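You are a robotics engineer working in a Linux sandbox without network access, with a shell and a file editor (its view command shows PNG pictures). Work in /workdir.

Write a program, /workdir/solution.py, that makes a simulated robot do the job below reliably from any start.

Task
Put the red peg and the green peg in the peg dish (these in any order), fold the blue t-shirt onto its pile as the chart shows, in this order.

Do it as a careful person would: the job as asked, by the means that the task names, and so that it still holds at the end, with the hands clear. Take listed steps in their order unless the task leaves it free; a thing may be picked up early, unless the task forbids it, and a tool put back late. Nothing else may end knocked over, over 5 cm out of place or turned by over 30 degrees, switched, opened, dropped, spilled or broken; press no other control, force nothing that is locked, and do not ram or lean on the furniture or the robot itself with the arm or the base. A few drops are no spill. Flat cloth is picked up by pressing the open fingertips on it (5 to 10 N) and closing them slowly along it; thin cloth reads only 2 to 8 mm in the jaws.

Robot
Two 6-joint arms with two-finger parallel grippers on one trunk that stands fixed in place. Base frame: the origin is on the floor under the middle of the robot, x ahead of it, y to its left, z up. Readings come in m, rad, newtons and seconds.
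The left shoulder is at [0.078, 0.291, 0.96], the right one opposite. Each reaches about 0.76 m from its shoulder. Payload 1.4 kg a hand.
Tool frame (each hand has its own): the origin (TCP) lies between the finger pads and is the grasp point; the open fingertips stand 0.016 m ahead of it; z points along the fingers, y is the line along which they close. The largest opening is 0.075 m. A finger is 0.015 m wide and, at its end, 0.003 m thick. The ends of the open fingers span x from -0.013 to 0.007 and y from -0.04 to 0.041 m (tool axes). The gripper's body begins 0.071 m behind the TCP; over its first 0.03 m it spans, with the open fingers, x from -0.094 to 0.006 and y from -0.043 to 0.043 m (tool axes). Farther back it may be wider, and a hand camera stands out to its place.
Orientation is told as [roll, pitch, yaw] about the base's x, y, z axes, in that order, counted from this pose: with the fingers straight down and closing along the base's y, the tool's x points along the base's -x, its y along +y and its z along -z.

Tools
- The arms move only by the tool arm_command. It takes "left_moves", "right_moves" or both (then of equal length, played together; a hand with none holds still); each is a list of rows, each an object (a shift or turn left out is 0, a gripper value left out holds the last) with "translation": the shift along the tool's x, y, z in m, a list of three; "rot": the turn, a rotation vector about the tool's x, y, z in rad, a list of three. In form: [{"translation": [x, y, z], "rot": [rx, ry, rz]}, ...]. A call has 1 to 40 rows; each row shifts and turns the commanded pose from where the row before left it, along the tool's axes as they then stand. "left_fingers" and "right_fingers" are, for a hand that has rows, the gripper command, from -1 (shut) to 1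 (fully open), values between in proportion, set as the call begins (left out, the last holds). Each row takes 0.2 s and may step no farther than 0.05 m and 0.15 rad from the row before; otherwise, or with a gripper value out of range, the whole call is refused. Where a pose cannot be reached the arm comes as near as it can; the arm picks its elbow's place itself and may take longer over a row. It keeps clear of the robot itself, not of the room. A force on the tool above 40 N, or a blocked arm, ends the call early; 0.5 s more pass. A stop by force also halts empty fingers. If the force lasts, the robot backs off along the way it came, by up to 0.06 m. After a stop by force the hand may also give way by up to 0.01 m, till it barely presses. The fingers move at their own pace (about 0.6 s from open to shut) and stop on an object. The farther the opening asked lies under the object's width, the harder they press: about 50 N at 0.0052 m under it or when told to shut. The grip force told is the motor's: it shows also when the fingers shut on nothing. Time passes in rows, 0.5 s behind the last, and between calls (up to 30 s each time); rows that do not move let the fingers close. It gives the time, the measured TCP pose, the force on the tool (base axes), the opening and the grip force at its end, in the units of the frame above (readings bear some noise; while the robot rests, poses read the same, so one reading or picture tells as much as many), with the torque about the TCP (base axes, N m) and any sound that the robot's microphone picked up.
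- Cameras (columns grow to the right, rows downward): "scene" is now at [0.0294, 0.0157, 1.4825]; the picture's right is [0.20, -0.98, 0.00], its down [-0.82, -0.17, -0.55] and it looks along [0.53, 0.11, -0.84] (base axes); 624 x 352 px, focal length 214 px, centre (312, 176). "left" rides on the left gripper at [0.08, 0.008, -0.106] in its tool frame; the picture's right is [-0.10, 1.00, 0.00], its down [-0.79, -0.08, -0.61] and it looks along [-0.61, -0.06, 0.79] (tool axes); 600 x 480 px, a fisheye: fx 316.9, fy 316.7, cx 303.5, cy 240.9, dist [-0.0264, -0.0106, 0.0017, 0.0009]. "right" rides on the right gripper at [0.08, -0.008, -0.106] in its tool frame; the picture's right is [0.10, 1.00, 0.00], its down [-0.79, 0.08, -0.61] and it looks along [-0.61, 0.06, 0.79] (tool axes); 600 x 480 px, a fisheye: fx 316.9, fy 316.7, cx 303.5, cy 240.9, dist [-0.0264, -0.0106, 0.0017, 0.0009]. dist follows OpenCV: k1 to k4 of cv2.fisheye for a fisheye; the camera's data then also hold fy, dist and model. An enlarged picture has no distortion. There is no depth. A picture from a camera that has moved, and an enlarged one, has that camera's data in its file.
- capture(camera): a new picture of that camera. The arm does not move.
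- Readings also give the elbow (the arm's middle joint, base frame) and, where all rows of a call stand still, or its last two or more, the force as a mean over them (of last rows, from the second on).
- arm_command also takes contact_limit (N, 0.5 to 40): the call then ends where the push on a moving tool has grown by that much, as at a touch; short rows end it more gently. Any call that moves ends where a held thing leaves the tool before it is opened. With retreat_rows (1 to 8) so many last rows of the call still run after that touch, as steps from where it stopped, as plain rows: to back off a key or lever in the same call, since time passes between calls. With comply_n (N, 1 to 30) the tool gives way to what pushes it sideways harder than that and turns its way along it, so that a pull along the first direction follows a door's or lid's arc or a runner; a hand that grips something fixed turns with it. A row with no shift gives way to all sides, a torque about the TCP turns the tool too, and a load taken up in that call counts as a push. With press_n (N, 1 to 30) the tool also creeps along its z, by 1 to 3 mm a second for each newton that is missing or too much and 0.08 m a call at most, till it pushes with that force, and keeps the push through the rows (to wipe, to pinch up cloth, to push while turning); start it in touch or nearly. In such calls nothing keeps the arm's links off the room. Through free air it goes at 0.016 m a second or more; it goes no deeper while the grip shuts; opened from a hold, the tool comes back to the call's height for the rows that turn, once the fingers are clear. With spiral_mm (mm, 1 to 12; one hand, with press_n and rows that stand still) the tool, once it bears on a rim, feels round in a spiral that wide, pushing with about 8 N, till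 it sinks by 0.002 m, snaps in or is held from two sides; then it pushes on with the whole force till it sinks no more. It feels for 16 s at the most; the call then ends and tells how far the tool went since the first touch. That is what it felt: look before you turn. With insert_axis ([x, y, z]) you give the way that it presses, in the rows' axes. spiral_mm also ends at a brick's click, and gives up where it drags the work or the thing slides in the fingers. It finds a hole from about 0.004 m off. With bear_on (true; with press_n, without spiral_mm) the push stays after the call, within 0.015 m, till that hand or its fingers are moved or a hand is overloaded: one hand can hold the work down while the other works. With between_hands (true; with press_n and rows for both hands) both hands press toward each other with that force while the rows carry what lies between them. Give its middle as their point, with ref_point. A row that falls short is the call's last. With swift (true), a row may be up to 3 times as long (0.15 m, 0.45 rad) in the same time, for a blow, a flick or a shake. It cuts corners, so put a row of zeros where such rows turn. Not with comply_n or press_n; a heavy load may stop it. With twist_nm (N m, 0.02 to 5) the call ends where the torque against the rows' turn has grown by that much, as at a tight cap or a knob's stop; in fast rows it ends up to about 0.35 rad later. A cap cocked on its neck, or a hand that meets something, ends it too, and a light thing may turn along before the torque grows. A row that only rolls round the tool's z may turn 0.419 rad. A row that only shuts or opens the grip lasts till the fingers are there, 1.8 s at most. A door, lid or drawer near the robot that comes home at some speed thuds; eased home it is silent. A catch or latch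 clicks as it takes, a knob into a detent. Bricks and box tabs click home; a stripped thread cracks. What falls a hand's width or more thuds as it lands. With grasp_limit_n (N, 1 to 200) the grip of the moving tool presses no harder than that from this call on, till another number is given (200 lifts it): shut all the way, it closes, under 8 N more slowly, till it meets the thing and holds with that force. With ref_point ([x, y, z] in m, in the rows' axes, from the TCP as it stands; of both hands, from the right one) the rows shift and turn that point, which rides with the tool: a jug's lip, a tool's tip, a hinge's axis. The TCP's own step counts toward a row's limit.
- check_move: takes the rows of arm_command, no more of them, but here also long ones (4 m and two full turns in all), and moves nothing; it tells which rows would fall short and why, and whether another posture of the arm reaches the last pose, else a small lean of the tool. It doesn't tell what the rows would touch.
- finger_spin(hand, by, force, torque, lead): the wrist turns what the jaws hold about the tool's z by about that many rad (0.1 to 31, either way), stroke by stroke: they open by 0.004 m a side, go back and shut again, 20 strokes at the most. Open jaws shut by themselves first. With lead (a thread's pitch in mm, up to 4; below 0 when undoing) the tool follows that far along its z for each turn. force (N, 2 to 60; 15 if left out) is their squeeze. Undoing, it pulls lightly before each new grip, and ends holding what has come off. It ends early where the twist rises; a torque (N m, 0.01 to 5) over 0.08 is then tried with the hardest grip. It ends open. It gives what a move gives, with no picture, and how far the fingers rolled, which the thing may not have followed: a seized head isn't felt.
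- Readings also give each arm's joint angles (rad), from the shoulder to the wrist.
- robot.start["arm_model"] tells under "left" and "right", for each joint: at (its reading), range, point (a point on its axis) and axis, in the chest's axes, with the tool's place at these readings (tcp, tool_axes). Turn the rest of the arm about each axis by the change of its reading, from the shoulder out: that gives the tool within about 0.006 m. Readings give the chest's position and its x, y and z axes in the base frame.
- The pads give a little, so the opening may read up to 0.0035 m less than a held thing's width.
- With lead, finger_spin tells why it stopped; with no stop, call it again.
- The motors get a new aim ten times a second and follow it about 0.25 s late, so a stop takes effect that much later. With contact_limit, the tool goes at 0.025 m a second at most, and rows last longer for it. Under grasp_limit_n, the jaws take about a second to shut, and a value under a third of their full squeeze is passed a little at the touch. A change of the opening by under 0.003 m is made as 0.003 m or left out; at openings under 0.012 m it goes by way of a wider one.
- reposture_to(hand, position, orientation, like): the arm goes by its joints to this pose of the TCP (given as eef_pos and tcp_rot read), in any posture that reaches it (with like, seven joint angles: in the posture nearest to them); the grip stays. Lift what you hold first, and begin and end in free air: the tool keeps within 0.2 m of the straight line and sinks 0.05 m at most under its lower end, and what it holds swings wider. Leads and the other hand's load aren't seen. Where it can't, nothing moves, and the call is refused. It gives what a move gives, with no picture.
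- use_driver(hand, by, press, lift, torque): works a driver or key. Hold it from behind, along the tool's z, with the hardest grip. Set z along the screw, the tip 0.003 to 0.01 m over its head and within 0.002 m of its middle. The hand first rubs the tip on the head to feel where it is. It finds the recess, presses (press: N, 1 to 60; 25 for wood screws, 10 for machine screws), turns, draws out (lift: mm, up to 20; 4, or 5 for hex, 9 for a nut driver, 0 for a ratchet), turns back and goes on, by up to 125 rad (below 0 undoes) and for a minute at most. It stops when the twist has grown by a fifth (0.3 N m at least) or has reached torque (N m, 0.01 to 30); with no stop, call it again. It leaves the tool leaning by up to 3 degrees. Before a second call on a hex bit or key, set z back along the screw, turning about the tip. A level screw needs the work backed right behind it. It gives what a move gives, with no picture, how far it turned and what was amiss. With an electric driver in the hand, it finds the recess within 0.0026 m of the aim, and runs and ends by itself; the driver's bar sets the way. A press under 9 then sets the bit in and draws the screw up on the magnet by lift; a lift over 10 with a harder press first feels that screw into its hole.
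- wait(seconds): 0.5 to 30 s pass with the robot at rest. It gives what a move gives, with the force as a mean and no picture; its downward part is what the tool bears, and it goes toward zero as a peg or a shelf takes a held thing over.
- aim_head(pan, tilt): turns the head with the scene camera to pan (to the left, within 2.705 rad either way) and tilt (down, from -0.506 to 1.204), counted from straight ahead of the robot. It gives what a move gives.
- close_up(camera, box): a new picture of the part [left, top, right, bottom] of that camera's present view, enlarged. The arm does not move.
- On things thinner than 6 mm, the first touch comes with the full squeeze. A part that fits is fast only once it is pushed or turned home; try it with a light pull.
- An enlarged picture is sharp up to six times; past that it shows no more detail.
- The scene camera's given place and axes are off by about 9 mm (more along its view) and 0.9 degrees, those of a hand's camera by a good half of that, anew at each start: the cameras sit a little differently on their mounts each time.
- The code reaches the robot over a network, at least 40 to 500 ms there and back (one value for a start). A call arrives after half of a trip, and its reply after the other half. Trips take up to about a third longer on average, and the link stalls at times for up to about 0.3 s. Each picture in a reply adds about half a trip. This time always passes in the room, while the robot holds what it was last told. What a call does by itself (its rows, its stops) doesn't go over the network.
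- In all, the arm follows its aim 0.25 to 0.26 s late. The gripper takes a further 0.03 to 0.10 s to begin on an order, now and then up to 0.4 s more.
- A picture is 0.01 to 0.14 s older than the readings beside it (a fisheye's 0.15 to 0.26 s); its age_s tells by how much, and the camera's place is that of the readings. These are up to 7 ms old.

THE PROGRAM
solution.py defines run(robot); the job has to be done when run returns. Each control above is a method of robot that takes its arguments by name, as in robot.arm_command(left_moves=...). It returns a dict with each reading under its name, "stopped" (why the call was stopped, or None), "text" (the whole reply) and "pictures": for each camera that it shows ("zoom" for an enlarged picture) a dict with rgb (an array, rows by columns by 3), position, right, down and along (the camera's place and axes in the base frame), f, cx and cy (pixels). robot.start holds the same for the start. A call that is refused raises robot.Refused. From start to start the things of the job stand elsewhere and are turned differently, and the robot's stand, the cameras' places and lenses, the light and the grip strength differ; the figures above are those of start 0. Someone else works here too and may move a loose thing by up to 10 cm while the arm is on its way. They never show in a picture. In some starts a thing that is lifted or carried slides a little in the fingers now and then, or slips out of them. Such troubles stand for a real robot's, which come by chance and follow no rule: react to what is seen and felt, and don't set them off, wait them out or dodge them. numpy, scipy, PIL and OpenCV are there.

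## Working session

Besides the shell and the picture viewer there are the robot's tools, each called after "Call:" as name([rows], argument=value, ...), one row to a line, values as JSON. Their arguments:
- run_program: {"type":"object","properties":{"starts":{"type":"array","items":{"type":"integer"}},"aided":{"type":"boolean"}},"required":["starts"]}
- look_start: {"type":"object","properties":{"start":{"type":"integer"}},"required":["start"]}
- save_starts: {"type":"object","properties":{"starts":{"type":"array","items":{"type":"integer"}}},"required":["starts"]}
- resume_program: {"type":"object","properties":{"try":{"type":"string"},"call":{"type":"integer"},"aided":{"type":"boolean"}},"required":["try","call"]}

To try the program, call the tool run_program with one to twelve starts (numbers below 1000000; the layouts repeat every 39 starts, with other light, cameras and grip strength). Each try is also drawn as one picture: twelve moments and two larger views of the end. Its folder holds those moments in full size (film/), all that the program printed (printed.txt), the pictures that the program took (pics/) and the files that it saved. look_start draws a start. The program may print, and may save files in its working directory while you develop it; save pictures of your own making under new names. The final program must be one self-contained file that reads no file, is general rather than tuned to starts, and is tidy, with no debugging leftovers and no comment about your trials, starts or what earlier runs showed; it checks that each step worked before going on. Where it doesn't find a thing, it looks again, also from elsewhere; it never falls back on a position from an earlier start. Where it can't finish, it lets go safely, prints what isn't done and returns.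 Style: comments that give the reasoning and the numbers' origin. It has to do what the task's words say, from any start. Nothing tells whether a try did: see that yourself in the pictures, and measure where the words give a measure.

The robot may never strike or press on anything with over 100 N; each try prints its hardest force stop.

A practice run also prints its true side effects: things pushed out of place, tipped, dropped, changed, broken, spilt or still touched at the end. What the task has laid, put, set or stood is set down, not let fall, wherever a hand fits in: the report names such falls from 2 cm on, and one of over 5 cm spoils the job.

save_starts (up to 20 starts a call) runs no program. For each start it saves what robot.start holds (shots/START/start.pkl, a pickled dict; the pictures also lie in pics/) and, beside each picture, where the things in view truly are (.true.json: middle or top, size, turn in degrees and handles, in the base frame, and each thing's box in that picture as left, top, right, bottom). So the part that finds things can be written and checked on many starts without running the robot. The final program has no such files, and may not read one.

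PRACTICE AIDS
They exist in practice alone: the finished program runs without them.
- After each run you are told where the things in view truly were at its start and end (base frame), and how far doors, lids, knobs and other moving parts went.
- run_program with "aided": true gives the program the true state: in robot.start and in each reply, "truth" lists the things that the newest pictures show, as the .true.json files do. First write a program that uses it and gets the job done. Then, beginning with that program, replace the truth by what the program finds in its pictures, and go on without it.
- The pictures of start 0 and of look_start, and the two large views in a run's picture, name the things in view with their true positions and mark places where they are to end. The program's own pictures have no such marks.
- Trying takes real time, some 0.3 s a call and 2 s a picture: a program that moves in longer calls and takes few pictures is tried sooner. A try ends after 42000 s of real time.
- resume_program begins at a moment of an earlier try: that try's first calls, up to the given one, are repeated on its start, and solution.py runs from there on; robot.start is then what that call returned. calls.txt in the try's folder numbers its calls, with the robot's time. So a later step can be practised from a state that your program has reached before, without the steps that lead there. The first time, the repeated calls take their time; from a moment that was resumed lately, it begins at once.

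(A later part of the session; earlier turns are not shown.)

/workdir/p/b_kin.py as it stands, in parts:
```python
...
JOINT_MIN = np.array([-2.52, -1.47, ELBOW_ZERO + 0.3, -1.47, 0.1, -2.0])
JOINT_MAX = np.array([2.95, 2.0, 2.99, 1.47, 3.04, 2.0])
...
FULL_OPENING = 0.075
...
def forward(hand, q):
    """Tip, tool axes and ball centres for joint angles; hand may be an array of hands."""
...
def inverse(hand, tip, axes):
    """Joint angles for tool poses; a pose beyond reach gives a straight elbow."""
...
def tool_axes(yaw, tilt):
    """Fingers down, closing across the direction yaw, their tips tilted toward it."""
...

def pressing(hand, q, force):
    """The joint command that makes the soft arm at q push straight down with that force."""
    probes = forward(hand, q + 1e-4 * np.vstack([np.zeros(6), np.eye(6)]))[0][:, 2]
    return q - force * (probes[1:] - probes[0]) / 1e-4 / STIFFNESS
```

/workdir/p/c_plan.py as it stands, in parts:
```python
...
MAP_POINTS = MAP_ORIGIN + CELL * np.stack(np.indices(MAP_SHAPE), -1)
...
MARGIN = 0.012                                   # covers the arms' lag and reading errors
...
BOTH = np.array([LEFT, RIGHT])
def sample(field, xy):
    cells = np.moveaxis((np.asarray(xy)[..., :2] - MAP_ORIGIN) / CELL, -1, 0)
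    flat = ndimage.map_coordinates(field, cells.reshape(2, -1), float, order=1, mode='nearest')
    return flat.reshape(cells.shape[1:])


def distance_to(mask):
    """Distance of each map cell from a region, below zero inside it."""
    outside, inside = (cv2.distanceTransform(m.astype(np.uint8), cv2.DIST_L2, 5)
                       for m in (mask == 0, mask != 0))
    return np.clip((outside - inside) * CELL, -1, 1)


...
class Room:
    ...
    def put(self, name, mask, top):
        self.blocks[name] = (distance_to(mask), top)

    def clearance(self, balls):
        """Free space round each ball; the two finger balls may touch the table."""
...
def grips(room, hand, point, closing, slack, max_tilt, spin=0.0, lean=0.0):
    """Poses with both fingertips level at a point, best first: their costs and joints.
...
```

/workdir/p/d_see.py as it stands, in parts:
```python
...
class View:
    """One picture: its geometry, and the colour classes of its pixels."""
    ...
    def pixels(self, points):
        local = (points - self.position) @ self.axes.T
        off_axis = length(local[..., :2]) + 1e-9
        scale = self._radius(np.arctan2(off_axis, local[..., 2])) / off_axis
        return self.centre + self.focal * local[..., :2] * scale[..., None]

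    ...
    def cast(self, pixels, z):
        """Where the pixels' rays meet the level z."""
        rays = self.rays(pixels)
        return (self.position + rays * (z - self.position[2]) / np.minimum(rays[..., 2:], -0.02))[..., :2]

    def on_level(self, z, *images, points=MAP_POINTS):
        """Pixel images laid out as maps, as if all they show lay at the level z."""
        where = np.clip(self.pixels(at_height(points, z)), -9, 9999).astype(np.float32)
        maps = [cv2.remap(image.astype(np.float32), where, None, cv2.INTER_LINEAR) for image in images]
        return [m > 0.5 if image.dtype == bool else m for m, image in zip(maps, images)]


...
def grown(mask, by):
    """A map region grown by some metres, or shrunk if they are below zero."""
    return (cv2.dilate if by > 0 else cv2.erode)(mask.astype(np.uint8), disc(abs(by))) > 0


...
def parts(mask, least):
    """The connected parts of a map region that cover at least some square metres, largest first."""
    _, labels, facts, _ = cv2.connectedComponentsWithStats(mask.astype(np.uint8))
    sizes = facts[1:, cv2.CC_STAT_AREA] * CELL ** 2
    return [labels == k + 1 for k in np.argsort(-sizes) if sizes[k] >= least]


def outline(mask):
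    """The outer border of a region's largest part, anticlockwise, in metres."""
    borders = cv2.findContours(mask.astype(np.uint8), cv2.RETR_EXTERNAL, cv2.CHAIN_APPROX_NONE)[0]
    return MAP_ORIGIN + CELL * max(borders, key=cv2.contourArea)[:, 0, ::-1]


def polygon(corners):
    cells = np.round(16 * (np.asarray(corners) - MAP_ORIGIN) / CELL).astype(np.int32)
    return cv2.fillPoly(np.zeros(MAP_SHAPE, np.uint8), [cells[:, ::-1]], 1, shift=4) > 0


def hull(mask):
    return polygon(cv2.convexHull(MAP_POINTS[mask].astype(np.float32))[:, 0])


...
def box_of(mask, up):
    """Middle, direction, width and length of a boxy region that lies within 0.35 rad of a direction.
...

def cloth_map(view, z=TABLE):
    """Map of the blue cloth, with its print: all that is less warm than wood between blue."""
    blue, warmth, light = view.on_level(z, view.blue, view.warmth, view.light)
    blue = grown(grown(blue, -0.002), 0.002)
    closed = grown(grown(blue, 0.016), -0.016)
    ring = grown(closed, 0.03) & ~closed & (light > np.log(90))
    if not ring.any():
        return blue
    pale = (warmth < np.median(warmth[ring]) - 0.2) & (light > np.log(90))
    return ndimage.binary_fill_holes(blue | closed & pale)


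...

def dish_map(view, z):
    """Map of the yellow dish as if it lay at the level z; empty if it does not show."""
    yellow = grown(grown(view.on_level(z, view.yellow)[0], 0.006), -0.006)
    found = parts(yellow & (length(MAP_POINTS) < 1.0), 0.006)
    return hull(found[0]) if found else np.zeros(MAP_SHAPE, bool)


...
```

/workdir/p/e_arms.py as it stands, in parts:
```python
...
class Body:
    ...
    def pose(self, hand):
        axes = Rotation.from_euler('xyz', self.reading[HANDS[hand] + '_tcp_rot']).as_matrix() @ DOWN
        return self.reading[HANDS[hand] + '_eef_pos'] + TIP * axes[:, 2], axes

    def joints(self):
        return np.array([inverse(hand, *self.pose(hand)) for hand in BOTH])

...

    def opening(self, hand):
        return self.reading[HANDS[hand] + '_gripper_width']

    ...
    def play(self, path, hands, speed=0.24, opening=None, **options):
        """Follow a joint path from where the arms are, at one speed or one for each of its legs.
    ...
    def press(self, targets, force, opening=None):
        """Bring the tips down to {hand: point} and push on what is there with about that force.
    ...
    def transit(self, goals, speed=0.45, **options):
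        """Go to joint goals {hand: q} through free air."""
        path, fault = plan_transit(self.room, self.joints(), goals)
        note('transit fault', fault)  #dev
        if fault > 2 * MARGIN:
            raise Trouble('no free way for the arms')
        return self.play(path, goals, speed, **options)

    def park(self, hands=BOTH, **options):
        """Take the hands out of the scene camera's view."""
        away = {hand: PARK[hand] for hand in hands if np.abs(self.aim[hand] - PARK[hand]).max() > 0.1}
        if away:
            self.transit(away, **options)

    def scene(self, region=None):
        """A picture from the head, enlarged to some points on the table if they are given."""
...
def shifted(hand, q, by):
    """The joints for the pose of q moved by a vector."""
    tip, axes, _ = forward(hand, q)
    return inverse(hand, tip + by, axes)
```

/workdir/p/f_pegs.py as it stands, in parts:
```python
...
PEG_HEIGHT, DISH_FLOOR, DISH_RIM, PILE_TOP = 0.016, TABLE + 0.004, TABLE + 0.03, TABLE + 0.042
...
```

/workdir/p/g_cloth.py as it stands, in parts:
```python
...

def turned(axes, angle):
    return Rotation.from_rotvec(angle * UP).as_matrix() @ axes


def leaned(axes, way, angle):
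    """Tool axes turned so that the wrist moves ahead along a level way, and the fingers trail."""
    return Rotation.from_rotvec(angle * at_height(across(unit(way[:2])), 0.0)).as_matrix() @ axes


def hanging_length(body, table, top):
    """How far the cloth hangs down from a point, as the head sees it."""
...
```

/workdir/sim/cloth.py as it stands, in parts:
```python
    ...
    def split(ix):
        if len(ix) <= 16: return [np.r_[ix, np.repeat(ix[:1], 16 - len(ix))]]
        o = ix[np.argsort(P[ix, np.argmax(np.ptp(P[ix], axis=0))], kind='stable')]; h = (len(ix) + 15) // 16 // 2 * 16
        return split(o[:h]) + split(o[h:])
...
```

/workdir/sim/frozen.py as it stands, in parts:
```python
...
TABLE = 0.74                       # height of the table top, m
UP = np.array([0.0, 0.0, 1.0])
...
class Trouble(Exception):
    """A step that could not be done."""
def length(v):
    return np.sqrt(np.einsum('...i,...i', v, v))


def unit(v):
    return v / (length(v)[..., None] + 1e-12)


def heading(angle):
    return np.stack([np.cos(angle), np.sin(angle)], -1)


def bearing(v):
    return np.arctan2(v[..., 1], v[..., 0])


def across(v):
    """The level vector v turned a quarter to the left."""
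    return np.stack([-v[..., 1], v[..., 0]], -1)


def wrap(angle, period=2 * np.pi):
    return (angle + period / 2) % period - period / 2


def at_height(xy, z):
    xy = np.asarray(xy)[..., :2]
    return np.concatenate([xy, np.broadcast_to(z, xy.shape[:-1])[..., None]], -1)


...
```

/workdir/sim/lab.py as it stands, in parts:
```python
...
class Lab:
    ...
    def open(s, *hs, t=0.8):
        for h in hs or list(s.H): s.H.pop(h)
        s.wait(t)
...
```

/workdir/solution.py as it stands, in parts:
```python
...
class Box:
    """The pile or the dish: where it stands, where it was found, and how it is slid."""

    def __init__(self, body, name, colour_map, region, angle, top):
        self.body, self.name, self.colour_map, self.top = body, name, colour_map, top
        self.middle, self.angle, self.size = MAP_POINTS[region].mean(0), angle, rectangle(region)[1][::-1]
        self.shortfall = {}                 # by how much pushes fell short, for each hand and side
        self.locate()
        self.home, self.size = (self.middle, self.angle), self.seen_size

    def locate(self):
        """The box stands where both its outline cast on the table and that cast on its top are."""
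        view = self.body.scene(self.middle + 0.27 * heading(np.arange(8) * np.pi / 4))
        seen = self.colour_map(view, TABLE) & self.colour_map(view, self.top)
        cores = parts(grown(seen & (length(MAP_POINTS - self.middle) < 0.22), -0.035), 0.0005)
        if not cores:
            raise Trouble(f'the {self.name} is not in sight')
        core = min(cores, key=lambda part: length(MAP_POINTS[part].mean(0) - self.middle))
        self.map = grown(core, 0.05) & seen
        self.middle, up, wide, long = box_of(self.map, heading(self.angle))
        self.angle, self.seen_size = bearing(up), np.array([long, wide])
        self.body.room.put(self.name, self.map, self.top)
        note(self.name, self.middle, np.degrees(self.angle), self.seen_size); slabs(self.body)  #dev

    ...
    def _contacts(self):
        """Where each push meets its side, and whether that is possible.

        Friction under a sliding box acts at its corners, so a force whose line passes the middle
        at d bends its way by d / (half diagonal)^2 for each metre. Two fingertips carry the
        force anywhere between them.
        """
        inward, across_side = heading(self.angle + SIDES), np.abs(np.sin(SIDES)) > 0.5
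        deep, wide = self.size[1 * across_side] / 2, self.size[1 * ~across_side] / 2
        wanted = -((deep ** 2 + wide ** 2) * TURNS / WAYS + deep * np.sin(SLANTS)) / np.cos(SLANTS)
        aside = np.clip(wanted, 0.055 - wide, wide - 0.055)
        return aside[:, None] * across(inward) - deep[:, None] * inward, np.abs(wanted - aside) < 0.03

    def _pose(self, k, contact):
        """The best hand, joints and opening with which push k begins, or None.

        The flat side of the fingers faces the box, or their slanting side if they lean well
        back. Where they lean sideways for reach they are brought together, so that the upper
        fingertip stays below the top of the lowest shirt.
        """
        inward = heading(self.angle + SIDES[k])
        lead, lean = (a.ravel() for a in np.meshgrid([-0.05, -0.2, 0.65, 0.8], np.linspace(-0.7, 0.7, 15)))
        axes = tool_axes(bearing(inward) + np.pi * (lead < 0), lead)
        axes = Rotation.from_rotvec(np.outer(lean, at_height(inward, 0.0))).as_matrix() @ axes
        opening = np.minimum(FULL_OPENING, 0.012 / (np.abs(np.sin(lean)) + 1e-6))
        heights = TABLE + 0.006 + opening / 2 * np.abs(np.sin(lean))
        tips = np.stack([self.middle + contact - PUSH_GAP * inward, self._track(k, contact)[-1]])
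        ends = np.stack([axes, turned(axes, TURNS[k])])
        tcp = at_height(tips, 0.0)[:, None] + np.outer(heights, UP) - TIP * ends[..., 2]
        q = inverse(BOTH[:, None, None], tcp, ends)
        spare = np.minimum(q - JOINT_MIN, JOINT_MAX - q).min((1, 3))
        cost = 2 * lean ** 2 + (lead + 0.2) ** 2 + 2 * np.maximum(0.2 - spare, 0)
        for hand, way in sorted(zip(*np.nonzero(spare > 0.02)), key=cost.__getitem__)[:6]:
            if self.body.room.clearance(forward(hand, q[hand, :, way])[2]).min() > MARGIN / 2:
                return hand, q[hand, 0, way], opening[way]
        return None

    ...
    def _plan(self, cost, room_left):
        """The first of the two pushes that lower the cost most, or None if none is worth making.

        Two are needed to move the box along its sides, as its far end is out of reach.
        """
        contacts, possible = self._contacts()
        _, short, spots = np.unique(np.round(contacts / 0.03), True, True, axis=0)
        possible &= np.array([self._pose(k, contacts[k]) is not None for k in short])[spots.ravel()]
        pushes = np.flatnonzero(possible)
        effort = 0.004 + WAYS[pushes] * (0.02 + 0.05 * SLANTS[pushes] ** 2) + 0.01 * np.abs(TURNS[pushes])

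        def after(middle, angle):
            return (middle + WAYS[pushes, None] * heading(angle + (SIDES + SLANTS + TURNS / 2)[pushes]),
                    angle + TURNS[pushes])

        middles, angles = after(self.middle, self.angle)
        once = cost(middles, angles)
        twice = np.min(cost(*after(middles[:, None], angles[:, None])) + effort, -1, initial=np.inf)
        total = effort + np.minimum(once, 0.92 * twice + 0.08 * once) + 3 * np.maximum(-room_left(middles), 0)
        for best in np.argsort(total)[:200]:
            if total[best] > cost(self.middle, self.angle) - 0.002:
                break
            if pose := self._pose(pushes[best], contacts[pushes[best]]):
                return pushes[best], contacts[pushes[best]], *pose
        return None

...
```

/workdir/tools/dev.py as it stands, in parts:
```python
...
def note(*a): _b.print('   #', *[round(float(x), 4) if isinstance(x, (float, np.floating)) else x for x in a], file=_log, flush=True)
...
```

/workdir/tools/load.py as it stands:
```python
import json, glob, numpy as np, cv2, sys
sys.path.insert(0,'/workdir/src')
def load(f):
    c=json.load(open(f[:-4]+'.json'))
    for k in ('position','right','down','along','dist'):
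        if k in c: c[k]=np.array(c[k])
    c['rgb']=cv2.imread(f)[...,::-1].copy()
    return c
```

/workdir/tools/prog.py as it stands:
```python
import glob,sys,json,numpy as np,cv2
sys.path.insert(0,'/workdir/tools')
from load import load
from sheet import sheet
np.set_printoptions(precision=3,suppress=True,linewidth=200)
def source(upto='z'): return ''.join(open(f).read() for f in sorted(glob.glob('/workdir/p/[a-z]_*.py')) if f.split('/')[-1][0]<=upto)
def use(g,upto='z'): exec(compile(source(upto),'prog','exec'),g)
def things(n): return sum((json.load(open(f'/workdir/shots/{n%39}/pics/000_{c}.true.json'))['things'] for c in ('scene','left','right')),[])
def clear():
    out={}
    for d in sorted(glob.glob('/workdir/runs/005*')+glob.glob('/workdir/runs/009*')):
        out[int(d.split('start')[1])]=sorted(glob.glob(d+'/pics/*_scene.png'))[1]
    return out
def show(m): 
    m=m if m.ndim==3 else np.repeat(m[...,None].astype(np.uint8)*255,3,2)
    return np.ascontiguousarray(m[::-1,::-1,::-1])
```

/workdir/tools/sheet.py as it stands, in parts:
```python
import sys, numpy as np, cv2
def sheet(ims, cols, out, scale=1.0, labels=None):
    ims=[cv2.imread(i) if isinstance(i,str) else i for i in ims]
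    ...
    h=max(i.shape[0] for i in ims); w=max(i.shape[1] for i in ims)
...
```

```bash
cd /workdir; cat /tmp/t.py; python - <<'E'
s=open('/workdir/p/d_see.py').read()
s=s.replace('''def cloth_map(view, z=TABLE):''','''def along_border(corners, step):
    """Points at even steps on the lines through some corners."""
    way = np.r_[0, np.cumsum(length(np.diff(corners, axis=0)))]
    return np.stack([np.interp(np.arange(0, way[-1], step), way, a) for a in np.transpose(corners)], -1)


def fit_shape(mask, shape, middle, angle, span, swing):
    """Shift and turn points, from a guessed pose, till they lie on a region's border.

    Returns their root mean square distance from it, and the pose. No point counts for more
    than 0.02 m, so that a part may be hidden or touch something else.
    """
    field = np.minimum(np.abs(distance_to(mask)), 0.02) ** 2
    for span, step, swing, turns in ((span, 0.012, swing, 21), (0.014, 0.002, swing / 8, 11)):
        steps = np.arange(-span, span + 1e-6, step)
        middles = middle + np.stack(np.meshgrid(steps, steps), -1).reshape(-1, 2)
        angles = angle + np.linspace(-swing, swing, turns)
        misfit = np.array([sample(field, middles[:, None] + shape @ [way, across(way)]).mean(1)
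                           for way in heading(angles)])
        i, j = np.unravel_index(np.argmin(misfit), misfit.shape)
        middle, angle = middles[j], angles[i]
    return np.sqrt(misfit.min()), middle, angle


def cloth_map(view, z=TABLE):''')
s=s.replace('''def dish_map(view, z):''','''def find_prints(view, z):
    """The suns of face-up shirts: where each is, and the direction from the waves under it to it."""
    yellow, blue, light = view.on_level(z, view.sun, view.blue, view.light)
    white = ~blue & ~yellow & (light > np.log(110)) & grown(cloth_map(view, z), -0.006)
    prints = []
    for part in parts(grown(yellow, -0.004), 0.0002):
        sun = MAP_POINTS[part].mean(0)
        waves = MAP_POINTS[white & (np.abs(length(MAP_POINTS - sun) - 0.07) < 0.022)]
        if len(waves) > 30:
            prints.append((sun, bearing(sun - waves.mean(0))))
    return prints


def dish_map(view, z):''')
open('/workdir/p/d_see.py','w').write(s)
E
ls runs/022_start16/pics runs/022_start19/pics | head -80; ls runs/022_start19; grep -c . runs/022_start19/printed.txt
```

```text
import sys,glob,time; sys.path.insert(0,'/workdir/tools')
import prog,numpy as np,cv2
from load import load
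G=globals(); prog.use(G,'d'); exec(open('/tmp/fit.py').read())
F=[f'runs/012_start{n}/pics/{k:03d}_zoom.png' for n,k in ((2,78),(2,125),(5,92),(13,102),(15,102),(19,120),(19,136),(20,74),(20,92),(20,120))]
F+=sorted(glob.glob('runs/016_start19/pics/*zoom.png'))[-3:]+sorted(glob.glob('runs/017_start19/pics/*zoom.png'))[:6]+sorted(glob.glob('runs/021_start19/pics/*zoom.png'))[:5]
ims=[]
for f in F:
    v=View(load(f)); ps=parts(cloth_map(v,TABLE+0.003),0.004); m=ps[0]; t=time.time(); l=Lie(m,heading(0.0)); t=time.time()-t
    im=v.rgb[...,::-1].copy(); P=v.pixels(at_height(l.at(*PATTERN.T),TABLE+0.003)); cv2.polylines(im,[np.round(P).astype(np.int32)],False,(0,0,255),2)
    im=cv2.resize(im[:,70:554],(220,160),interpolation=cv2.INTER_AREA); cv2.putText(im,f'{f[5:8]}:{f[-12:-9]} {l.misfit*1000:.1f} A{area(m):.3f}',(2,12),0,0.45,(0,0,0),1); ims.append(im)
print(t); ims+=[ims[0]*0]*(-len(ims)%6); cv2.imwrite('view/a.png',np.vstack([np.hstack(ims[k:k+6]) for k in range(0,len(ims),6)]))
runs/022_start16/pics:
000_left.json
000_left.png
000_right.json
000_right.png
000_scene.json
000_scene.png
003_scene.json
003_scene.png
004_zoom.json
004_zoom.png
005_zoom.json
005_zoom.png
006_zoom.json
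006_zoom.png
010_right.json
010_right.png
013_zoom.json
013_zoom.png
017_right.json
017_right.png
021_zoom.json
021_zoom.png
024_right.json
024_right.png
028_zoom.json
028_zoom.png
032_right.json
032_right.png
036_zoom.json
036_zoom.png
040_right.json
040_right.png
043_zoom.json
043_zoom.png
047_right.json
047_right.png
051_zoom.json
051_zoom.png
054_right.json
054_right.png
058_zoom.json
058_zoom.png
062_right.json
062_right.png
066_zoom.json
066_zoom.png
070_right.json
070_right.png
073_zoom.json
073_zoom.png
077_right.json
077_right.png
081_zoom.json
081_zoom.png
085_right.json
085_right.png
088_zoom.json
088_zoom.png
092_right.json
092_right.png
096_zoom.json
096_zoom.png
099_right.json
099_right.png
103_zoom.json
103_zoom.png
106_right.json
106_right.png
110_zoom.json
110_zoom.png
113_right.json
113_right.png
117_zoom.json
117_zoom.png
121_right.json
121_right.png
124_zoom.json
124_zoom.png
128_right.json
calls.txt
film
film.png
log.txt
pics
printed.txt
solution.py
0
```

```bash
cd /workdir; cat > p/f_push.py <<'E'
# ---------------------------------------------------------------- sliding the pile and the dish
# Both may stand where the shirt has to be spread, and the pile where only one hand reaches it.
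# They are slid as far as need be, and back again in the end.
PILE_SIZE, DISH_SIZE = np.array([0.229, 0.189]), np.array([0.13, 0.12])
PUSH_GAP = 0.035        # the fingers come down this far from a side, which covers the head camera's error
CORNERS = np.array([[1, 1], [-1, 1], [-1, -1], [1, -1], [1, 1]]) / 2
# All pushes that are considered: the way, the side, the slant off its normal (with more, the
# fingers slide along the side), and the turn on the way.
WAYS, SIDES, SLANTS, TURNS = (a.ravel() for a in np.meshgrid(
    np.geomspace(0.008, 0.22, 13), np.arange(4) * np.pi / 2, np.linspace(-0.25, 0.25, 5),
    np.linspace(-3, 3, 5), indexing='ij'))
TURNS = TURNS * WAYS


def placed(points, middle, angle):
    """Points (ahead, to the left) of a thing, for one or many poses of it."""
    ahead = heading(np.asarray(angle))[..., None, :]
    return middle[..., None, :] + points[:, :1] * ahead + points[:, 1:] * across(ahead)


class Box:
    """The pile or the dish: where it stands, where it was found, and how it is slid."""

    def __init__(self, body, name, colour_map, size, top, middle, angle):
        self.body, self.name, self.colour_map, self.size, self.top = body, name, colour_map, size, top
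        self.middle, self.angle = middle, angle
        self.border = along_border(CORNERS * size, 0.012)
        self.shortfall = {}                 # by how much pushes fell short, for each hand and side
        self.locate()
        self.home = (self.middle, self.angle)

    def locate(self):
        """Look for the box round where it should be.

        The head sees the near sides low and the far sides high, so the outline is taken at
        two thirds of the height.
        """
        view = self.body.scene(self.middle + 0.27 * heading(np.arange(8) * np.pi / 4))
        seen = self.colour_map(view, (TABLE + 2 * self.top) / 3)
        misfit, self.middle, self.angle = fit_shape(seen, self.border, self.middle, self.angle, 0.12, 0.5)
        note(self.name, self.middle, np.degrees(self.angle), 'misfit', misfit)  #dev
        if misfit > 0.016:
            raise Trouble(f'the {self.name} is not in sight')
        corners = placed(CORNERS * self.size, self.middle, self.angle)
        self.map = polygon(corners)
        self.cover = hull(self.map | polygon(view.cast(view.pixels(at_height(corners, self.top)), TABLE)))
        self.body.room.put(self.name, self.map, self.top)

    def from_home(self, middle, angle):
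        return length(middle - self.home[0]) + self.size[0] / 2 * np.abs(wrap(angle - self.home[1]))

    def best_pose(self, cost):
        """Of the poses within 0.35 m and 0.4 rad of the present one, that of the least cost."""
        x, y, turn = (a.ravel() for a in np.meshgrid(*[np.linspace(-0.35, 0.35, 71)] * 2, np.linspace(-0.4, 0.4, 9)))
        middles, angles = self.middle + np.stack([x, y], -1), self.angle + turn
        best = np.argmin(cost(middles, angles))
        return middles[best], angles[best]

    def drag(self, cost):
        """Lay the open fingers on the box and draw it to the pose of the least cost.

        At 6 N the fingers hold better on a folded shirt than that does on the table.
        """
        body = self.body
        for _ in range(3):
            middle, angle = self.best_pose(cost)
            note('drag goal', middle, np.degrees(angle), 'cost', cost(self.middle, self.angle), '->', cost(middle, angle))  #dev
            if cost(self.middle, self.angle) < cost(middle, angle) + 0.012:
                return
            shares = np.linspace(0, 1, 7)
            turns, best = shares * (angle - self.angle), (np.inf, None)
            tracks = placed(np.array([[0, 0], [-0.03, 0], [-0.06, 0], [0.04, 0]]),
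                            self.middle + np.outer(shares, middle - self.middle), self.angle + turns)
            del body.room.blocks[self.name]
            for hand, k in itertools.product(BOTH, range(tracks.shape[1])):
                track = at_height(tracks[:, k] + body.offset(hand), self.top)
                costs, poses = grips(body.room, hand, track[0], self.angle + np.pi / 2, np.pi / 2, 0.5)
                axes = forward(hand, poses)[1]
                path = inverse(hand, track[:, None], np.array([turned(axes, turn) for turn in turns]))
                costs += (0.15 * k + 10 * np.maximum(np.maximum(JOINT_MIN - path, path - JOINT_MAX), 0).max((0, 2))
                          + 100 * np.maximum(MARGIN - body.room.clearance(forward(hand, path)[2]), 0).max((0, 2)))
                if costs.size and costs.min() < best[0]:
                    best = (costs.min(), (hand, path[:, np.argmin(costs)]))
            if best[1] is None:
                raise Trouble(f'the {self.name} is out of reach')
            hand, path = best[1]
            note('drag hand', hand, 'cost', best[0])  #dev
            tips = forward(hand, path)[0]
            body.transit({hand: shifted(hand, path[0], 0.05 * UP)}, opening=FULL_OPENING)
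            body.press({hand: tips[0]}, 6.0)
            # The soft arm trails a dragging command by some 0.025 m, so that reaches farther.
            error, lead = body.tip(hand) - tips[0], at_height(0.025 * unit((tips[-1] - tips[0])[:2]), 0.0)
            rows = np.tile(body.joints(), (len(path), 1, 1))
            rows[1:, hand] = [pressing(hand, shifted(hand, q, error + lead), 6.0) for q in path[1:]]
            body.play(rows, [hand], 0.1)
            note('drag short', tips[-1] + error - body.tip(hand))  #dev
            self.middle, self.angle = middle + (body.tip(hand) - error - tips[-1])[:2], angle
            body.lead({hand: [body.tip(hand) + 0.05 * UP]})
            body.park()
            self.locate()

    def _contacts(self):
        """Where each push meets its side, and whether that is possible.

        Friction under a sliding box acts at its corners, so a force whose line passes the middle
        at d bends its way by d / (half diagonal)^2 for each metre. Two fingertips carry the
        force anywhere between them.
        """
        inward, across_side = heading(self.angle + SIDES), np.abs(np.sin(SIDES)) > 0.5
        deep, wide = self.size[1 * across_side] / 2, self.size[1 * ~across_side] / 2
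        wanted = -((deep ** 2 + wide ** 2) * TURNS / WAYS + deep * np.sin(SLANTS)) / np.cos(SLANTS)
        aside = np.clip(wanted, 0.055 - wide, wide - 0.055)
        return aside[:, None] * across(inward) - deep[:, None] * inward, np.abs(wanted - aside) < 0.03

    def _pose(self, k, contact):
        """The best hand, joints and opening with which push k begins, or None.

        The flat side of the fingers faces the box, or their slanting side if they lean well
        back. Where they lean sideways for reach they are brought together, so that the upper
        fingertip stays below the top of the lowest shirt.
        """
        inward = heading(self.angle + SIDES[k])
        lead, lean = (a.ravel() for a in np.meshgrid([-0.05, -0.2, 0.55], np.linspace(-0.7, 0.7, 15)))
        axes = tool_axes(bearing(inward) + np.pi * (lead < 0), lead)
        axes = Rotation.from_rotvec(np.outer(lean, at_height(inward, 0.0))).as_matrix() @ axes
        opening = np.minimum(FULL_OPENING, 0.01 / (np.abs(np.sin(lean)) + 1e-6))
        heights = TABLE + 0.009 + opening / 2 * np.abs(np.sin(lean))
        tips = np.stack([self.middle + contact - PUSH_GAP * inward, self._track(k, contact)[-1]])
        q = inverse(BOTH[:, None, None], at_height(tips, 0.0)[:, None] + np.outer(heights, UP),
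                    np.stack([axes, turned(axes, TURNS[k])]))
        spare = np.minimum(q - JOINT_MIN, JOINT_MAX - q).min((1, 3))
        cost = 2 * lean ** 2 + (lead + 0.2) ** 2 + 2 * np.maximum(0.2 - spare, 0)
        for hand, way in sorted(zip(*np.nonzero(spare > 0.02)), key=cost.__getitem__)[:6]:
            if self.body.room.clearance(forward(hand, q[hand, :, way])[2]).min() > MARGIN / 2:
                return hand, q[hand, 0, way], opening[way]
        return None

    def _track(self, k, contact):
        shares = np.linspace(0, 1, 5)
        ahead = heading(self.angle + SIDES[k] + SLANTS[k] + shares * TURNS[k] / 2)
        return (self.middle + shares[:, None] * WAYS[k] * ahead
                + length(contact) * heading(bearing(contact) + shares * TURNS[k]))

    def _plan(self, cost, room_left):
        """The first of the two pushes that lower the cost most, or None if none is worth making."""
        contacts, possible = self._contacts()
        _, short, spots = np.unique(np.round(contacts / 0.03), True, True, axis=0)
        possible &= np.array([self._pose(k, contacts[k]) is not None for k in short])[spots.ravel()]
        pushes = np.flatnonzero(possible)
        effort = 0.008 + WAYS[pushes] * (0.02 + 0.2 * SLANTS[pushes] ** 2) + 0.01 * np.abs(TURNS[pushes])

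        def after(middle, angle):
            return (middle + WAYS[pushes, None] * heading(angle + (SIDES + SLANTS + TURNS / 2)[pushes]),
                    angle + TURNS[pushes])

        middles, angles = after(self.middle, self.angle)
        once = cost(middles, angles)
        twice = np.min(cost(*after(middles[:, None], angles[:, None])) + effort, -1, initial=np.inf)
        total = effort + np.minimum(once, 0.92 * twice + 0.08 * once) + 3 * np.maximum(-room_left(middles), 0)
        for best in np.argsort(total)[:200]:
            if total[best] > cost(self.middle, self.angle) - 0.006:
                break
            if pose := self._pose(pushes[best], contacts[pushes[best]]):
                return pushes[best], contacts[pushes[best]], *pose
        return None

    def push(self, cost, free):
        """Push the box by its sides to where the cost of its middle and angle is least.

        free maps the distance to other things and to the table's edge.
        """
        body, spare = self.body, min(sample(free, self.middle), self.size[1] / 2 + 0.01)
        for _ in range(8):
            block = body.room.blocks.pop(self.name)
            plan = self._plan(cost, lambda middles: sample(free, middles) - spare)
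            body.room.blocks[self.name] = block
            if not plan:
                return
            k, contact, hand, q, opening = plan
            inward, key, track = heading(self.angle + SIDES[k]), (hand, SIDES[k]), self._track(k, contact)
            goal = track[-1] - length(contact) * heading(bearing(contact) + TURNS[k])
            note('push', self.name, 'side', round(SIDES[k] / np.pi * 2), 'slant', SLANTS[k], 'way', WAYS[k], 'turn', np.degrees(TURNS[k]), 'expect', goal, 'hand', hand, 'opening', opening, 'short', self.shortfall.get(key))  #dev
            above = (self.top - TABLE + 0.03) * UP
            body.transit({hand: shifted(hand, q, above)}, opening=opening)
            del body.room.blocks[self.name]
            tip, axes, _ = forward(hand, q)
            track = tip + at_height(track - track[0] + (PUSH_GAP + self.shortfall.get(key, 0.0)) * inward, 0.0)
            back = track[-1] - at_height(0.025 * inward, 0.0)
            turns = np.array([turned(axes, share * TURNS[k]) for share in (0, 0, 0, 0.25, 0.5, 0.75, 1, 1, 1)])
            body.lead({hand: [tip + 0.025 * UP, tip, *track, back, back + above]}, turns={hand: turns},
                      speed=[0.12, 0.04, 0.06] + [0.1] * 5 + [0.2])
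            body.room.put(self.name, self.map | (length(MAP_POINTS - goal) < self.size[0] / 2), self.top)
            body.park()
            self.middle, self.angle = goal, self.angle + TURNS[k]
            self.locate()
            self.shortfall[key] = np.clip(self.shortfall.get(key, 0.0) + (goal - self.middle) @ inward, -0.025, 0.03)


def find_pile(body, table):
    """The pile is the print with an outline of the right size round it; its angle is that of the collar."""
    view = body.scene(MAP_POINTS[grown(table.shirt | table.pile, 0.03)][::50])
    cloth, border = cloth_map(view, PILE_TOP - 0.014), along_border(CORNERS * PILE_SIZE, 0.012)
    fits = [fit_shape(cloth, border, sun, angle, 0.024, 0.4) for sun, angle in find_prints(view, PILE_TOP)]
    if not fits:
        raise Trouble('the pile is not in sight')
    return Box(body, 'pile', cloth_map, PILE_SIZE, PILE_TOP, *min(fits, key=lambda fit: fit[0])[1:])


E
python - <<'E'
def sub(f, a, b, n=1):
    s=open(f).read(); assert s.count(a)>=1, (f,a); open(f,'w').write(s.replace(a,b) if n==0 else s.replace(a,b,n))
sub('/workdir/p/e_arms.py', "    def opening(self, hand):", '''    def offset(self, hand):
        """Where this hand finds things, less where the head sees them."""
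        return np.median(self.offsets[hand][-5:], 0)

    def opening(self, hand):''')
sub('/workdir/p/b_kin.py', "def pressing(", '''def turned(axes, angle):
    return Rotation.from_rotvec(angle * UP).as_matrix() @ axes


def leaned(axes, lean):
    """Tool axes turned so that the wrist moves toward a level vector, by its length in rad."""
    return Rotation.from_rotvec(at_height(across(lean), 0.0)).as_matrix() @ axes


def pressing(''')
E
cat > /tmp/t2.py <<'E'
import sys,glob,time,pickle; sys.path.insert(0,'/workdir/tools')
import prog,numpy as np,cv2
from load import load
G=globals(); prog.use(G,'f')
L=pickle.load(open('sim/layouts.pkl','rb'))
F={}
for d in sorted(glob.glob('runs/0[012]*_start*')):
    fs=sorted(glob.glob(d+'/pics/*_scene.png')); n=int(d.split('start')[1])
    if len(fs)>1 and int(d[5:8]) in (5,9,10,11,12,22): F[n]=fs[1]
F=list(F.items())+[(int(d.split('start')[1]),d+'/pics/005_zoom.png') for d in glob.glob('runs/022*')]
for n,f in F:
    v=View(load(f)); cloth=cloth_map(v,PILE_TOP-0.014); b=along_border(CORNERS*PILE_SIZE,0.012); t=time.time()
    pr=find_prints(v,PILE_TOP); fits=[fit_shape(cloth,b,s,a,0.024,0.4) for s,a in pr]
    if not fits: print(n,f,'none'); continue
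    k=int(np.argmin([x[0] for x in fits])); m,c,a=fits[k]; p=L[n]['pile']; u=heading(a)
    print(n,f[-13:-4],len(fits),'misfit %.1f'%(m*1000),'err',((c-p[:2])*1000).round(),'ang %.1f'%np.degrees(wrap(a-p[2]-np.pi/2)),'print ang %.1f'%np.degrees(pr[k][1]-a),'sun',(np.array([(pr[k][0]-c)@u,(pr[k][0]-c)@across(u)])*1000).round(), '%.2f'%(time.time()-t))
E
python /tmp/t2.py
```

```text
0 003_scene 1 misfit 11.4 err [-3. -9.] ang 0.7 print ang 4.0 sun [-18.   9.] 0.12
12 003_scene 1 misfit 12.2 err [-2.  2.] ang -0.9 print ang 2.9 sun [-20.   4.] 0.12
16 003_scene 1 misfit 12.5 err [-17.  26.] ang -0.8 print ang 4.0 sun [-20.   8.] 0.12
17 003_scene 1 misfit 11.8 err [ 5. -4.] ang 0.5 print ang 2.9 sun [-16.   6.] 0.12
21 003_scene 1 misfit 13.3 err [ 5. 15.] ang -8.0 print ang 8.0 sun [-15.  -7.] 0.12
22 runs/011_start22/pics/003_scene.png none
23 runs/005_start23/pics/003_scene.png none
29 runs/005_start29/pics/003_scene.png none
3 003_scene 1 misfit 11.1 err [-20. -12.] ang -1.8 print ang 4.6 sun [-21.   8.] 0.16
33 runs/005_start33/pics/003_scene.png none
36 003_scene 1 misfit 12.8 err [ 5. -5.] ang 0.3 print ang 1.7 sun [-17.   8.] 0.13
8 003_scene 1 misfit 13.4 err [-12.   5.] ang -1.0 print ang 1.7 sun [-35.   8.] 0.14
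1 003_scene 1 misfit 13.4 err [4. 5.] ang -0.3 print ang 4.0 sun [-20.   4.] 0.13
10 003_scene 1 misfit 13.3 err [-1. -3.] ang -2.1 print ang 3.4 sun [-5.  9.] 0.15
14 003_scene 1 misfit 12.3 err [-1. 15.] ang 0.9 print ang 1.7 sun [-19.   4.] 0.16
15 003_scene 1 misfit 11.0 err [ 4. 24.] ang -2.0 print ang 2.9 sun [-20.   6.] 0.14
7 003_scene 1 misfit 13.1 err [-15.  -8.] ang -1.5 print ang 4.6 sun [-17.   8.] 0.12
9 003_scene 1 misfit 11.5 err [-28.  13.] ang 0.9 print ang 1.1 sun [-18.   5.] 0.13
11 003_scene 1 misfit 10.1 err [ 4. 10.] ang 1.5 print ang 0.0 sun [-21.   5.] 0.13
13 003_scene 1 misfit 14.2 err [-27.   8.] ang -1.3 print ang 4.0 sun [-2.  4.] 0.14
18 003_scene 1 misfit 12.9 err [-3.  3.] ang -0.0 print ang 0.6 sun [-19.   6.] 0.13
19 003_scene 1 misfit 11.3 err [-2. -4.] ang -1.6 print ang 3.4 sun [-19.   5.] 0.13
2 003_scene 1 misfit 13.8 err [-13.   9.] ang 2.4 print ang -1.7 sun [-5.  9.] 0.12
20 003_scene 1 misfit 12.3 err [ 7. -5.] ang -0.4 print ang 4.0 sun [-18.   8.] 0.13
24 003_scene 1 misfit 8.9 err [10. -6.] ang -0.3 print ang 0.6 sun [-20.   4.] 0.16
25 003_scene 1 misfit 12.1 err [-6.  2.] ang -2.6 print ang 4.0 sun [-20.   6.] 0.14
26 003_scene 1 misfit 12.2 err [-11.  -7.] ang -0.1 print ang 2.9 sun [-21.   7.] 0.14
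4 003_scene 1 misfit 13.2 err [-6. 26.] ang 2.9 print ang 1.1 sun [-17.   8.] 0.15
5 003_scene 1 misfit 12.2 err [-22.   2.] ang -0.6 print ang 2.3 sun [-8.  7.] 0.13
6 003_scene 1 misfit 11.9 err [ 4. 17.] ang -1.2 print ang 4.6 sun [-17.   7.] 0.14
27 003_scene 1 misfit 13.5 err [-16.   8.] ang 1.0 print ang 0.6 sun [-15.   5.] 0.13
28 003_scene 1 misfit 9.1 err [ 7. -5.] ang 0.3 print ang 4.6 sun [-19.   9.] 0.13
30 003_scene 1 misfit 12.7 err [-14.   4.] ang -0.7 print ang 4.0 sun [-18.   8.] 0.13
31 003_scene 1 misfit 12.7 err [3. 9.] ang 0.6 print ang 1.7 sun [-19.   3.] 0.13
32 003_scene 1 misfit 11.4 err [-15. -13.] ang -1.3 print ang 2.3 sun [-20.   8.] 0.14
34 003_scene 1 misfit 14.0 err [-27. -12.] ang 4.6 print ang -4.6 sun [-14.  10.] 0.14
35 003_scene 1 misfit 10.2 err [  1. -24.] ang -1.3 print ang 1.1 sun [-20.   9.] 0.14
37 003_scene 1 misfit 12.7 err [-21.   3.] ang 0.7 print ang 2.9 sun [-18.   7.] 0.13
38 003_scene 1 misfit 12.7 err [-31.   9.] ang -0.3 print ang 0.6 sun [-6.  8.] 0.15
17 /005_zoom 1 misfit 9.9 err [ 6. -6.] ang -0.3 print ang 4.0 sun [-19.   7.] 0.14
4 /005_zoom 1 misfit 10.8 err [-5. 25.] ang -0.4 print ang 3.4 sun [-20.   6.] 0.13
12 /005_zoom 1 misfit 11.0 err [-3.  1.] ang -1.0 print ang 1.1 sun [-20.   4.] 0.12
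7 /005_zoom 1 misfit 10.6 err [-14.  -7.] ang -1.7 print ang 4.0 sun [-19.   5.] 0.13
16 /005_zoom 1 misfit 11.0 err [-18.  26.] ang -1.3 print ang 5.2 sun [-20.   8.] 0.12
6 /005_zoom 1 misfit 9.4 err [ 4. 16.] ang -1.3 print ang 4.6 sun [-19.   8.] 0.13
19 /005_zoom 1 misfit 8.9 err [-3. -5.] ang -1.0 print ang 1.7 sun [-19.   5.] 0.13
28 /005_zoom 1 misfit 6.7 err [ 7. -6.] ang -0.3 print ang 4.0 sun [-21.   9.] 0.14
```

```bash
cd /workdir; cat > /tmp/t3.py <<'E'
import sys,glob,time,pickle; sys.path.insert(0,'/workdir/tools')
import prog,numpy as np,cv2
from load import load
G=globals(); prog.use(G,'f')
ims=[]
for n in (12,19,6,28,16,4):
    v=View(load(f'runs/022_start{n}/pics/004_zoom.png')); z=PILE_TOP-0.014; cloth=cloth_map(v,z); b=along_border(CORNERS*PILE_SIZE,0.012)
    s,a=find_prints(v,PILE_TOP)[0]; m,c,a=fit_shape(cloth,b,s,a,0.024,0.4); im=v.rgb[...,::-1].copy()
    cv2.polylines(im,[np.round(v.pixels(at_height(placed(b,c,a),z))).astype(np.int32)],True,(0,0,255),1)
    cv2.polylines(im,[np.round(v.pixels(at_height(outline(cloth),z))).astype(np.int32)],True,(0,255,0),1)
    print(n,m,box_of(parts(cloth,0.004)[0],heading(a))); ims.append(im[:,90:534])
cv2.imwrite('view/a.png',np.vstack([np.hstack(ims[k:k+3]) for k in (0,3)]))
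print([t for t in prog.things(19) if 'folded' in t['name']])
E
rm -f view/a.png; python /tmp/t3.py
```

```text
12 0.010555593802342216 (array([ 0.409, -0.123]), array([0.994, 0.11 ]), np.float64(0.17487264213719095), np.float64(0.2107114756012712))
19 0.008426574427676789 (array([ 0.472, -0.415]), array([ 0.861, -0.508]), np.float64(0.17470845186917297), np.float64(0.22121344530195386))
6 0.0088728473659266 (array([ 0.643, -0.356]), array([0.982, 0.191]), np.float64(0.17934675247148485), np.float64(0.21403279616580662))
28 0.006068226505413718 (array([ 0.652, -0.376]), array([0.99 , 0.142]), np.float64(0.18473517871926265), np.float64(0.22245419769604519))
16 0.01068541478938422 (array([ 0.435, -0.523]), array([ 1.   , -0.013]), np.float64(0.1787173227189857), np.float64(0.2069812470759874))
4 0.010340069267653053 (array([ 0.535, -0.34 ]), array([ 0.982, -0.19 ]), np.float64(0.17252056962673312), np.float64(0.21337494696204648))
[{'name': 'folded blue t-shirt', 'centre': [0.475, -0.41, 0.771], 'size': [0.189, 0.229, 0.021], 'yaw': -120.0, 'tilt': 0, 'foot_top_z': [0.761, 0.782], 'box': [455, 157, 537, 233]}, {'name': 'folded blue t-shirt', 'centre': [0.479, -0.418, 0.75], 'size': [0.189, 0.229, 0.021], 'yaw': -122.0, 'tilt': 0, 'foot_top_z': [0.738, 0.762], 'box': [453, 186, 534, 233]}, {'name': 'folded blue t-shirt', 'centre': [0.475, -0.41, 0.771], 'size': [0.189, 0.229, 0.021], 'yaw': -120.0, 'tilt': 0, 'foot_top_z': [0.761, 0.782], 'box': [2, 210, 75, 314]}, {'name': 'folded blue t-shirt', 'centre': [0.479, -0.418, 0.75], 'size': [0.189, 0.229, 0.021], 'yaw': -122.0, 'tilt': 0, 'foot_top_z': [0.738, 0.762], 'box': [9, 204, 76, 307]}, {'name': 'folded blue t-shirt', 'centre': [0.475, -0.41, 0.771], 'size': [0.189, 0.229, 0.021], 'yaw': -120.0, 'tilt': 0, 'foot_top_z':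 [0.761, 0.782], 'box': [226, 181, 407, 325]}, {'name': 'folded blue t-shirt', 'centre': [0.479, -0.418, 0.75], 'size': [0.189, 0.229, 0.021], 'yaw': -122.0, 'tilt': 0, 'foot_top_z': [0.738, 0.762], 'box': [226, 174, 374, 270]}]
```

View /workdir/view/a.png

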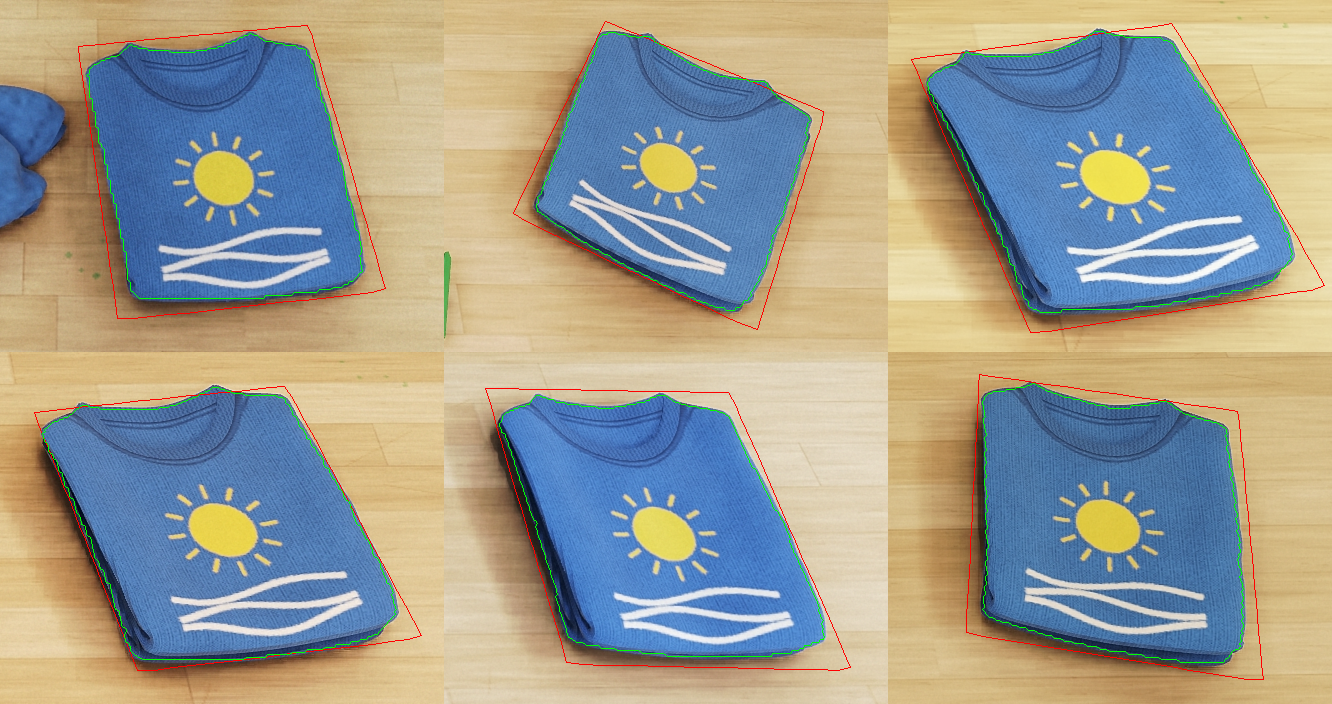

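```bash
cd /workdir; sed -i 's/PILE_SIZE, DISH_SIZE = np.array(\[0.229, 0.189\])/PILE_SIZE, DISH_SIZE = np.array([0.212, 0.176])/' p/f_push.py; python /tmp/t2.py | awk '{print}' | cut -c1-120 | sed -n '1,60p'; rm -f view/a.png; python tools/sheet.py view/a.png 2 1.0 runs/011_start22/pics/003_scene.png runs/005_start23/pics/003_scene.png runs/005_start29/pics/003_scene.png runs/005_start33/pics/003_scene.png
```

```text
0 003_scene 1 misfit 5.2 err [-1. -9.] ang 0.7 print ang 4.0 sun [-20.   9.] 0.13
12 003_scene 1 misfit 5.5 err [-2.  2.] ang 0.2 print ang 1.7 sun [-20.   4.] 0.12
16 003_scene 1 misfit 6.0 err [-17.  26.] ang 0.4 print ang 2.9 sun [-20.   8.] 0.11
17 003_scene 1 misfit 5.5 err [ 7. -4.] ang -0.1 print ang 3.4 sun [-18.   6.] 0.11
21 003_scene 1 misfit 6.5 err [7. 7.] ang -1.7 print ang 1.7 sun [-18.   3.] 0.11
22 runs/011_start22/pics/003_scene.png none
23 runs/005_start23/pics/003_scene.png none
29 runs/005_start29/pics/003_scene.png none
3 003_scene 1 misfit 5.4 err [-20. -12.] ang -0.1 print ang 2.9 sun [-21.   9.] 0.15
33 runs/005_start33/pics/003_scene.png none
36 003_scene 1 misfit 6.2 err [ 5. -5.] ang -1.4 print ang 3.4 sun [-17.   7.] 0.15
8 003_scene 1 misfit 7.4 err [-28.   3.] ang -1.0 print ang 1.7 sun [-19.   6.] 0.12
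1 003_scene 1 misfit 6.6 err [2. 5.] ang 0.3 print ang 3.4 sun [-18.   5.] 0.12
10 003_scene 1 misfit 7.8 err [13.  5.] ang -1.5 print ang 2.9 sun [-21.   7.] 0.12
14 003_scene 1 misfit 5.5 err [-1. 15.] ang 0.9 print ang 1.7 sun [-19.   4.] 0.12
15 003_scene 1 misfit 4.8 err [ 4. 22.] ang -1.4 print ang 2.3 sun [-20.   8.] 0.13
7 003_scene 1 misfit 6.5 err [-13.  -6.] ang -0.9 print ang 4.0 sun [-19.   6.] 0.13
9 003_scene 1 misfit 5.1 err [-28.  13.] ang 0.3 print ang 1.7 sun [-18.   4.] 0.13
11 003_scene 1 misfit 4.2 err [2. 8.] ang 0.4 print ang 1.1 sun [-19.   6.] 0.13
13 003_scene 1 misfit 7.9 err [-9.  8.] ang 0.4 print ang 2.3 sun [-20.   4.] 0.12
18 003_scene 1 misfit 6.2 err [-1.  3.] ang -0.6 print ang 1.1 sun [-21.   6.] 0.12
19 003_scene 1 misfit 5.3 err [-2. -4.] ang -0.5 print ang 2.3 sun [-19.   5.] 0.14
2 003_scene 1 misfit 7.6 err [ 3. 11.] ang 0.1 print ang 0.6 sun [-22.   8.] 0.12
20 003_scene 1 misfit 5.6 err [ 9. -5.] ang -1.0 print ang 4.6 sun [-20.   7.] 0.13
24 003_scene 1 misfit 5.0 err [10. -6.] ang -0.8 print ang 1.1 sun [-20.   4.] 0.13
25 003_scene 1 misfit 5.5 err [-6.  2.] ang -0.9 print ang 2.3 sun [-19.   6.] 0.12
26 003_scene 1 misfit 5.7 err [-11.  -7.] ang -0.6 print ang 3.4 sun [-21.   7.] 0.15
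4 003_scene 1 misfit 6.4 err [-4. 26.] ang 0.0 print ang 4.0 sun [-20.   6.] 0.12
5 003_scene 1 misfit 6.0 err [-10.   6.] ang -0.0 print ang 1.7 sun [-21.   7.] 0.14
6 003_scene 1 misfit 5.5 err [ 4. 17.] ang -0.6 print ang 4.0 sun [-17.   7.] 0.13
27 003_scene 1 misfit 6.8 err [-14.   8.] ang -0.2 print ang 1.7 sun [-17.   4.] 0.14
28 003_scene 1 misfit 4.6 err [ 7. -3.] ang 0.3 print ang 4.6 sun [-19.   7.] 0.13
30 003_scene 1 misfit 5.9 err [-12.   4.] ang -1.3 print ang 4.6 sun [-20.   8.] 0.13
31 003_scene 1 misfit 6.1 err [5. 9.] ang -0.5 print ang 2.9 sun [-20.   2.] 0.14
32 003_scene 1 misfit 5.0 err [-15. -13.] ang -0.7 print ang 1.7 sun [-20.   8.] 0.14
34 003_scene 1 misfit 7.6 err [-23.  -6.] ang -1.7 print ang 1.7 sun [-17.   1.] 0.13
35 003_scene 1 misfit 5.9 err [  1. -24.] ang -1.3 print ang 1.1 sun [-20.   9.] 0.14
37 003_scene 1 misfit 5.8 err [-21.   3.] ang 0.1 print ang 3.4 sun [-18.   6.] 0.13
38 003_scene 1 misfit 7.1 err [-17.  11.] ang -0.9 print ang 1.1 sun [-20.   6.] 0.13
17 /005_zoom 1 misfit 4.6 err [ 6. -4.] ang 0.3 print ang 3.4 sun [-18.   6.] 0.13
4 /005_zoom 1 misfit 4.7 err [-5. 27.] ang 0.1 print ang 2.9 sun [-19.   4.] 0.13
12 /005_zoom 1 misfit 4.7 err [-3.  1.] ang -0.5 print ang 0.6 sun [-20.   4.] 0.13
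7 /005_zoom 1 misfit 4.5 err [-14.  -7.] ang -1.2 print ang 3.4 sun [-19.   6.] 0.13
16 /005_zoom 1 misfit 5.2 err [-20.  26.] ang -0.1 print ang 4.0 sun [-18.   8.] 0.14
6 /005_zoom 1 misfit 4.4 err [ 4. 16.] ang -0.1 print ang 3.4 sun [-19.   8.] 0.12
19 /005_zoom 1 misfit 4.8 err [-3. -5.] ang -0.4 print ang 1.1 sun [-19.   5.] 0.12
28 /005_zoom 1 misfit 5.9 err [ 5. -6.] ang 0.3 print ang 3.4 sun [-19.   9.] 0.12
```

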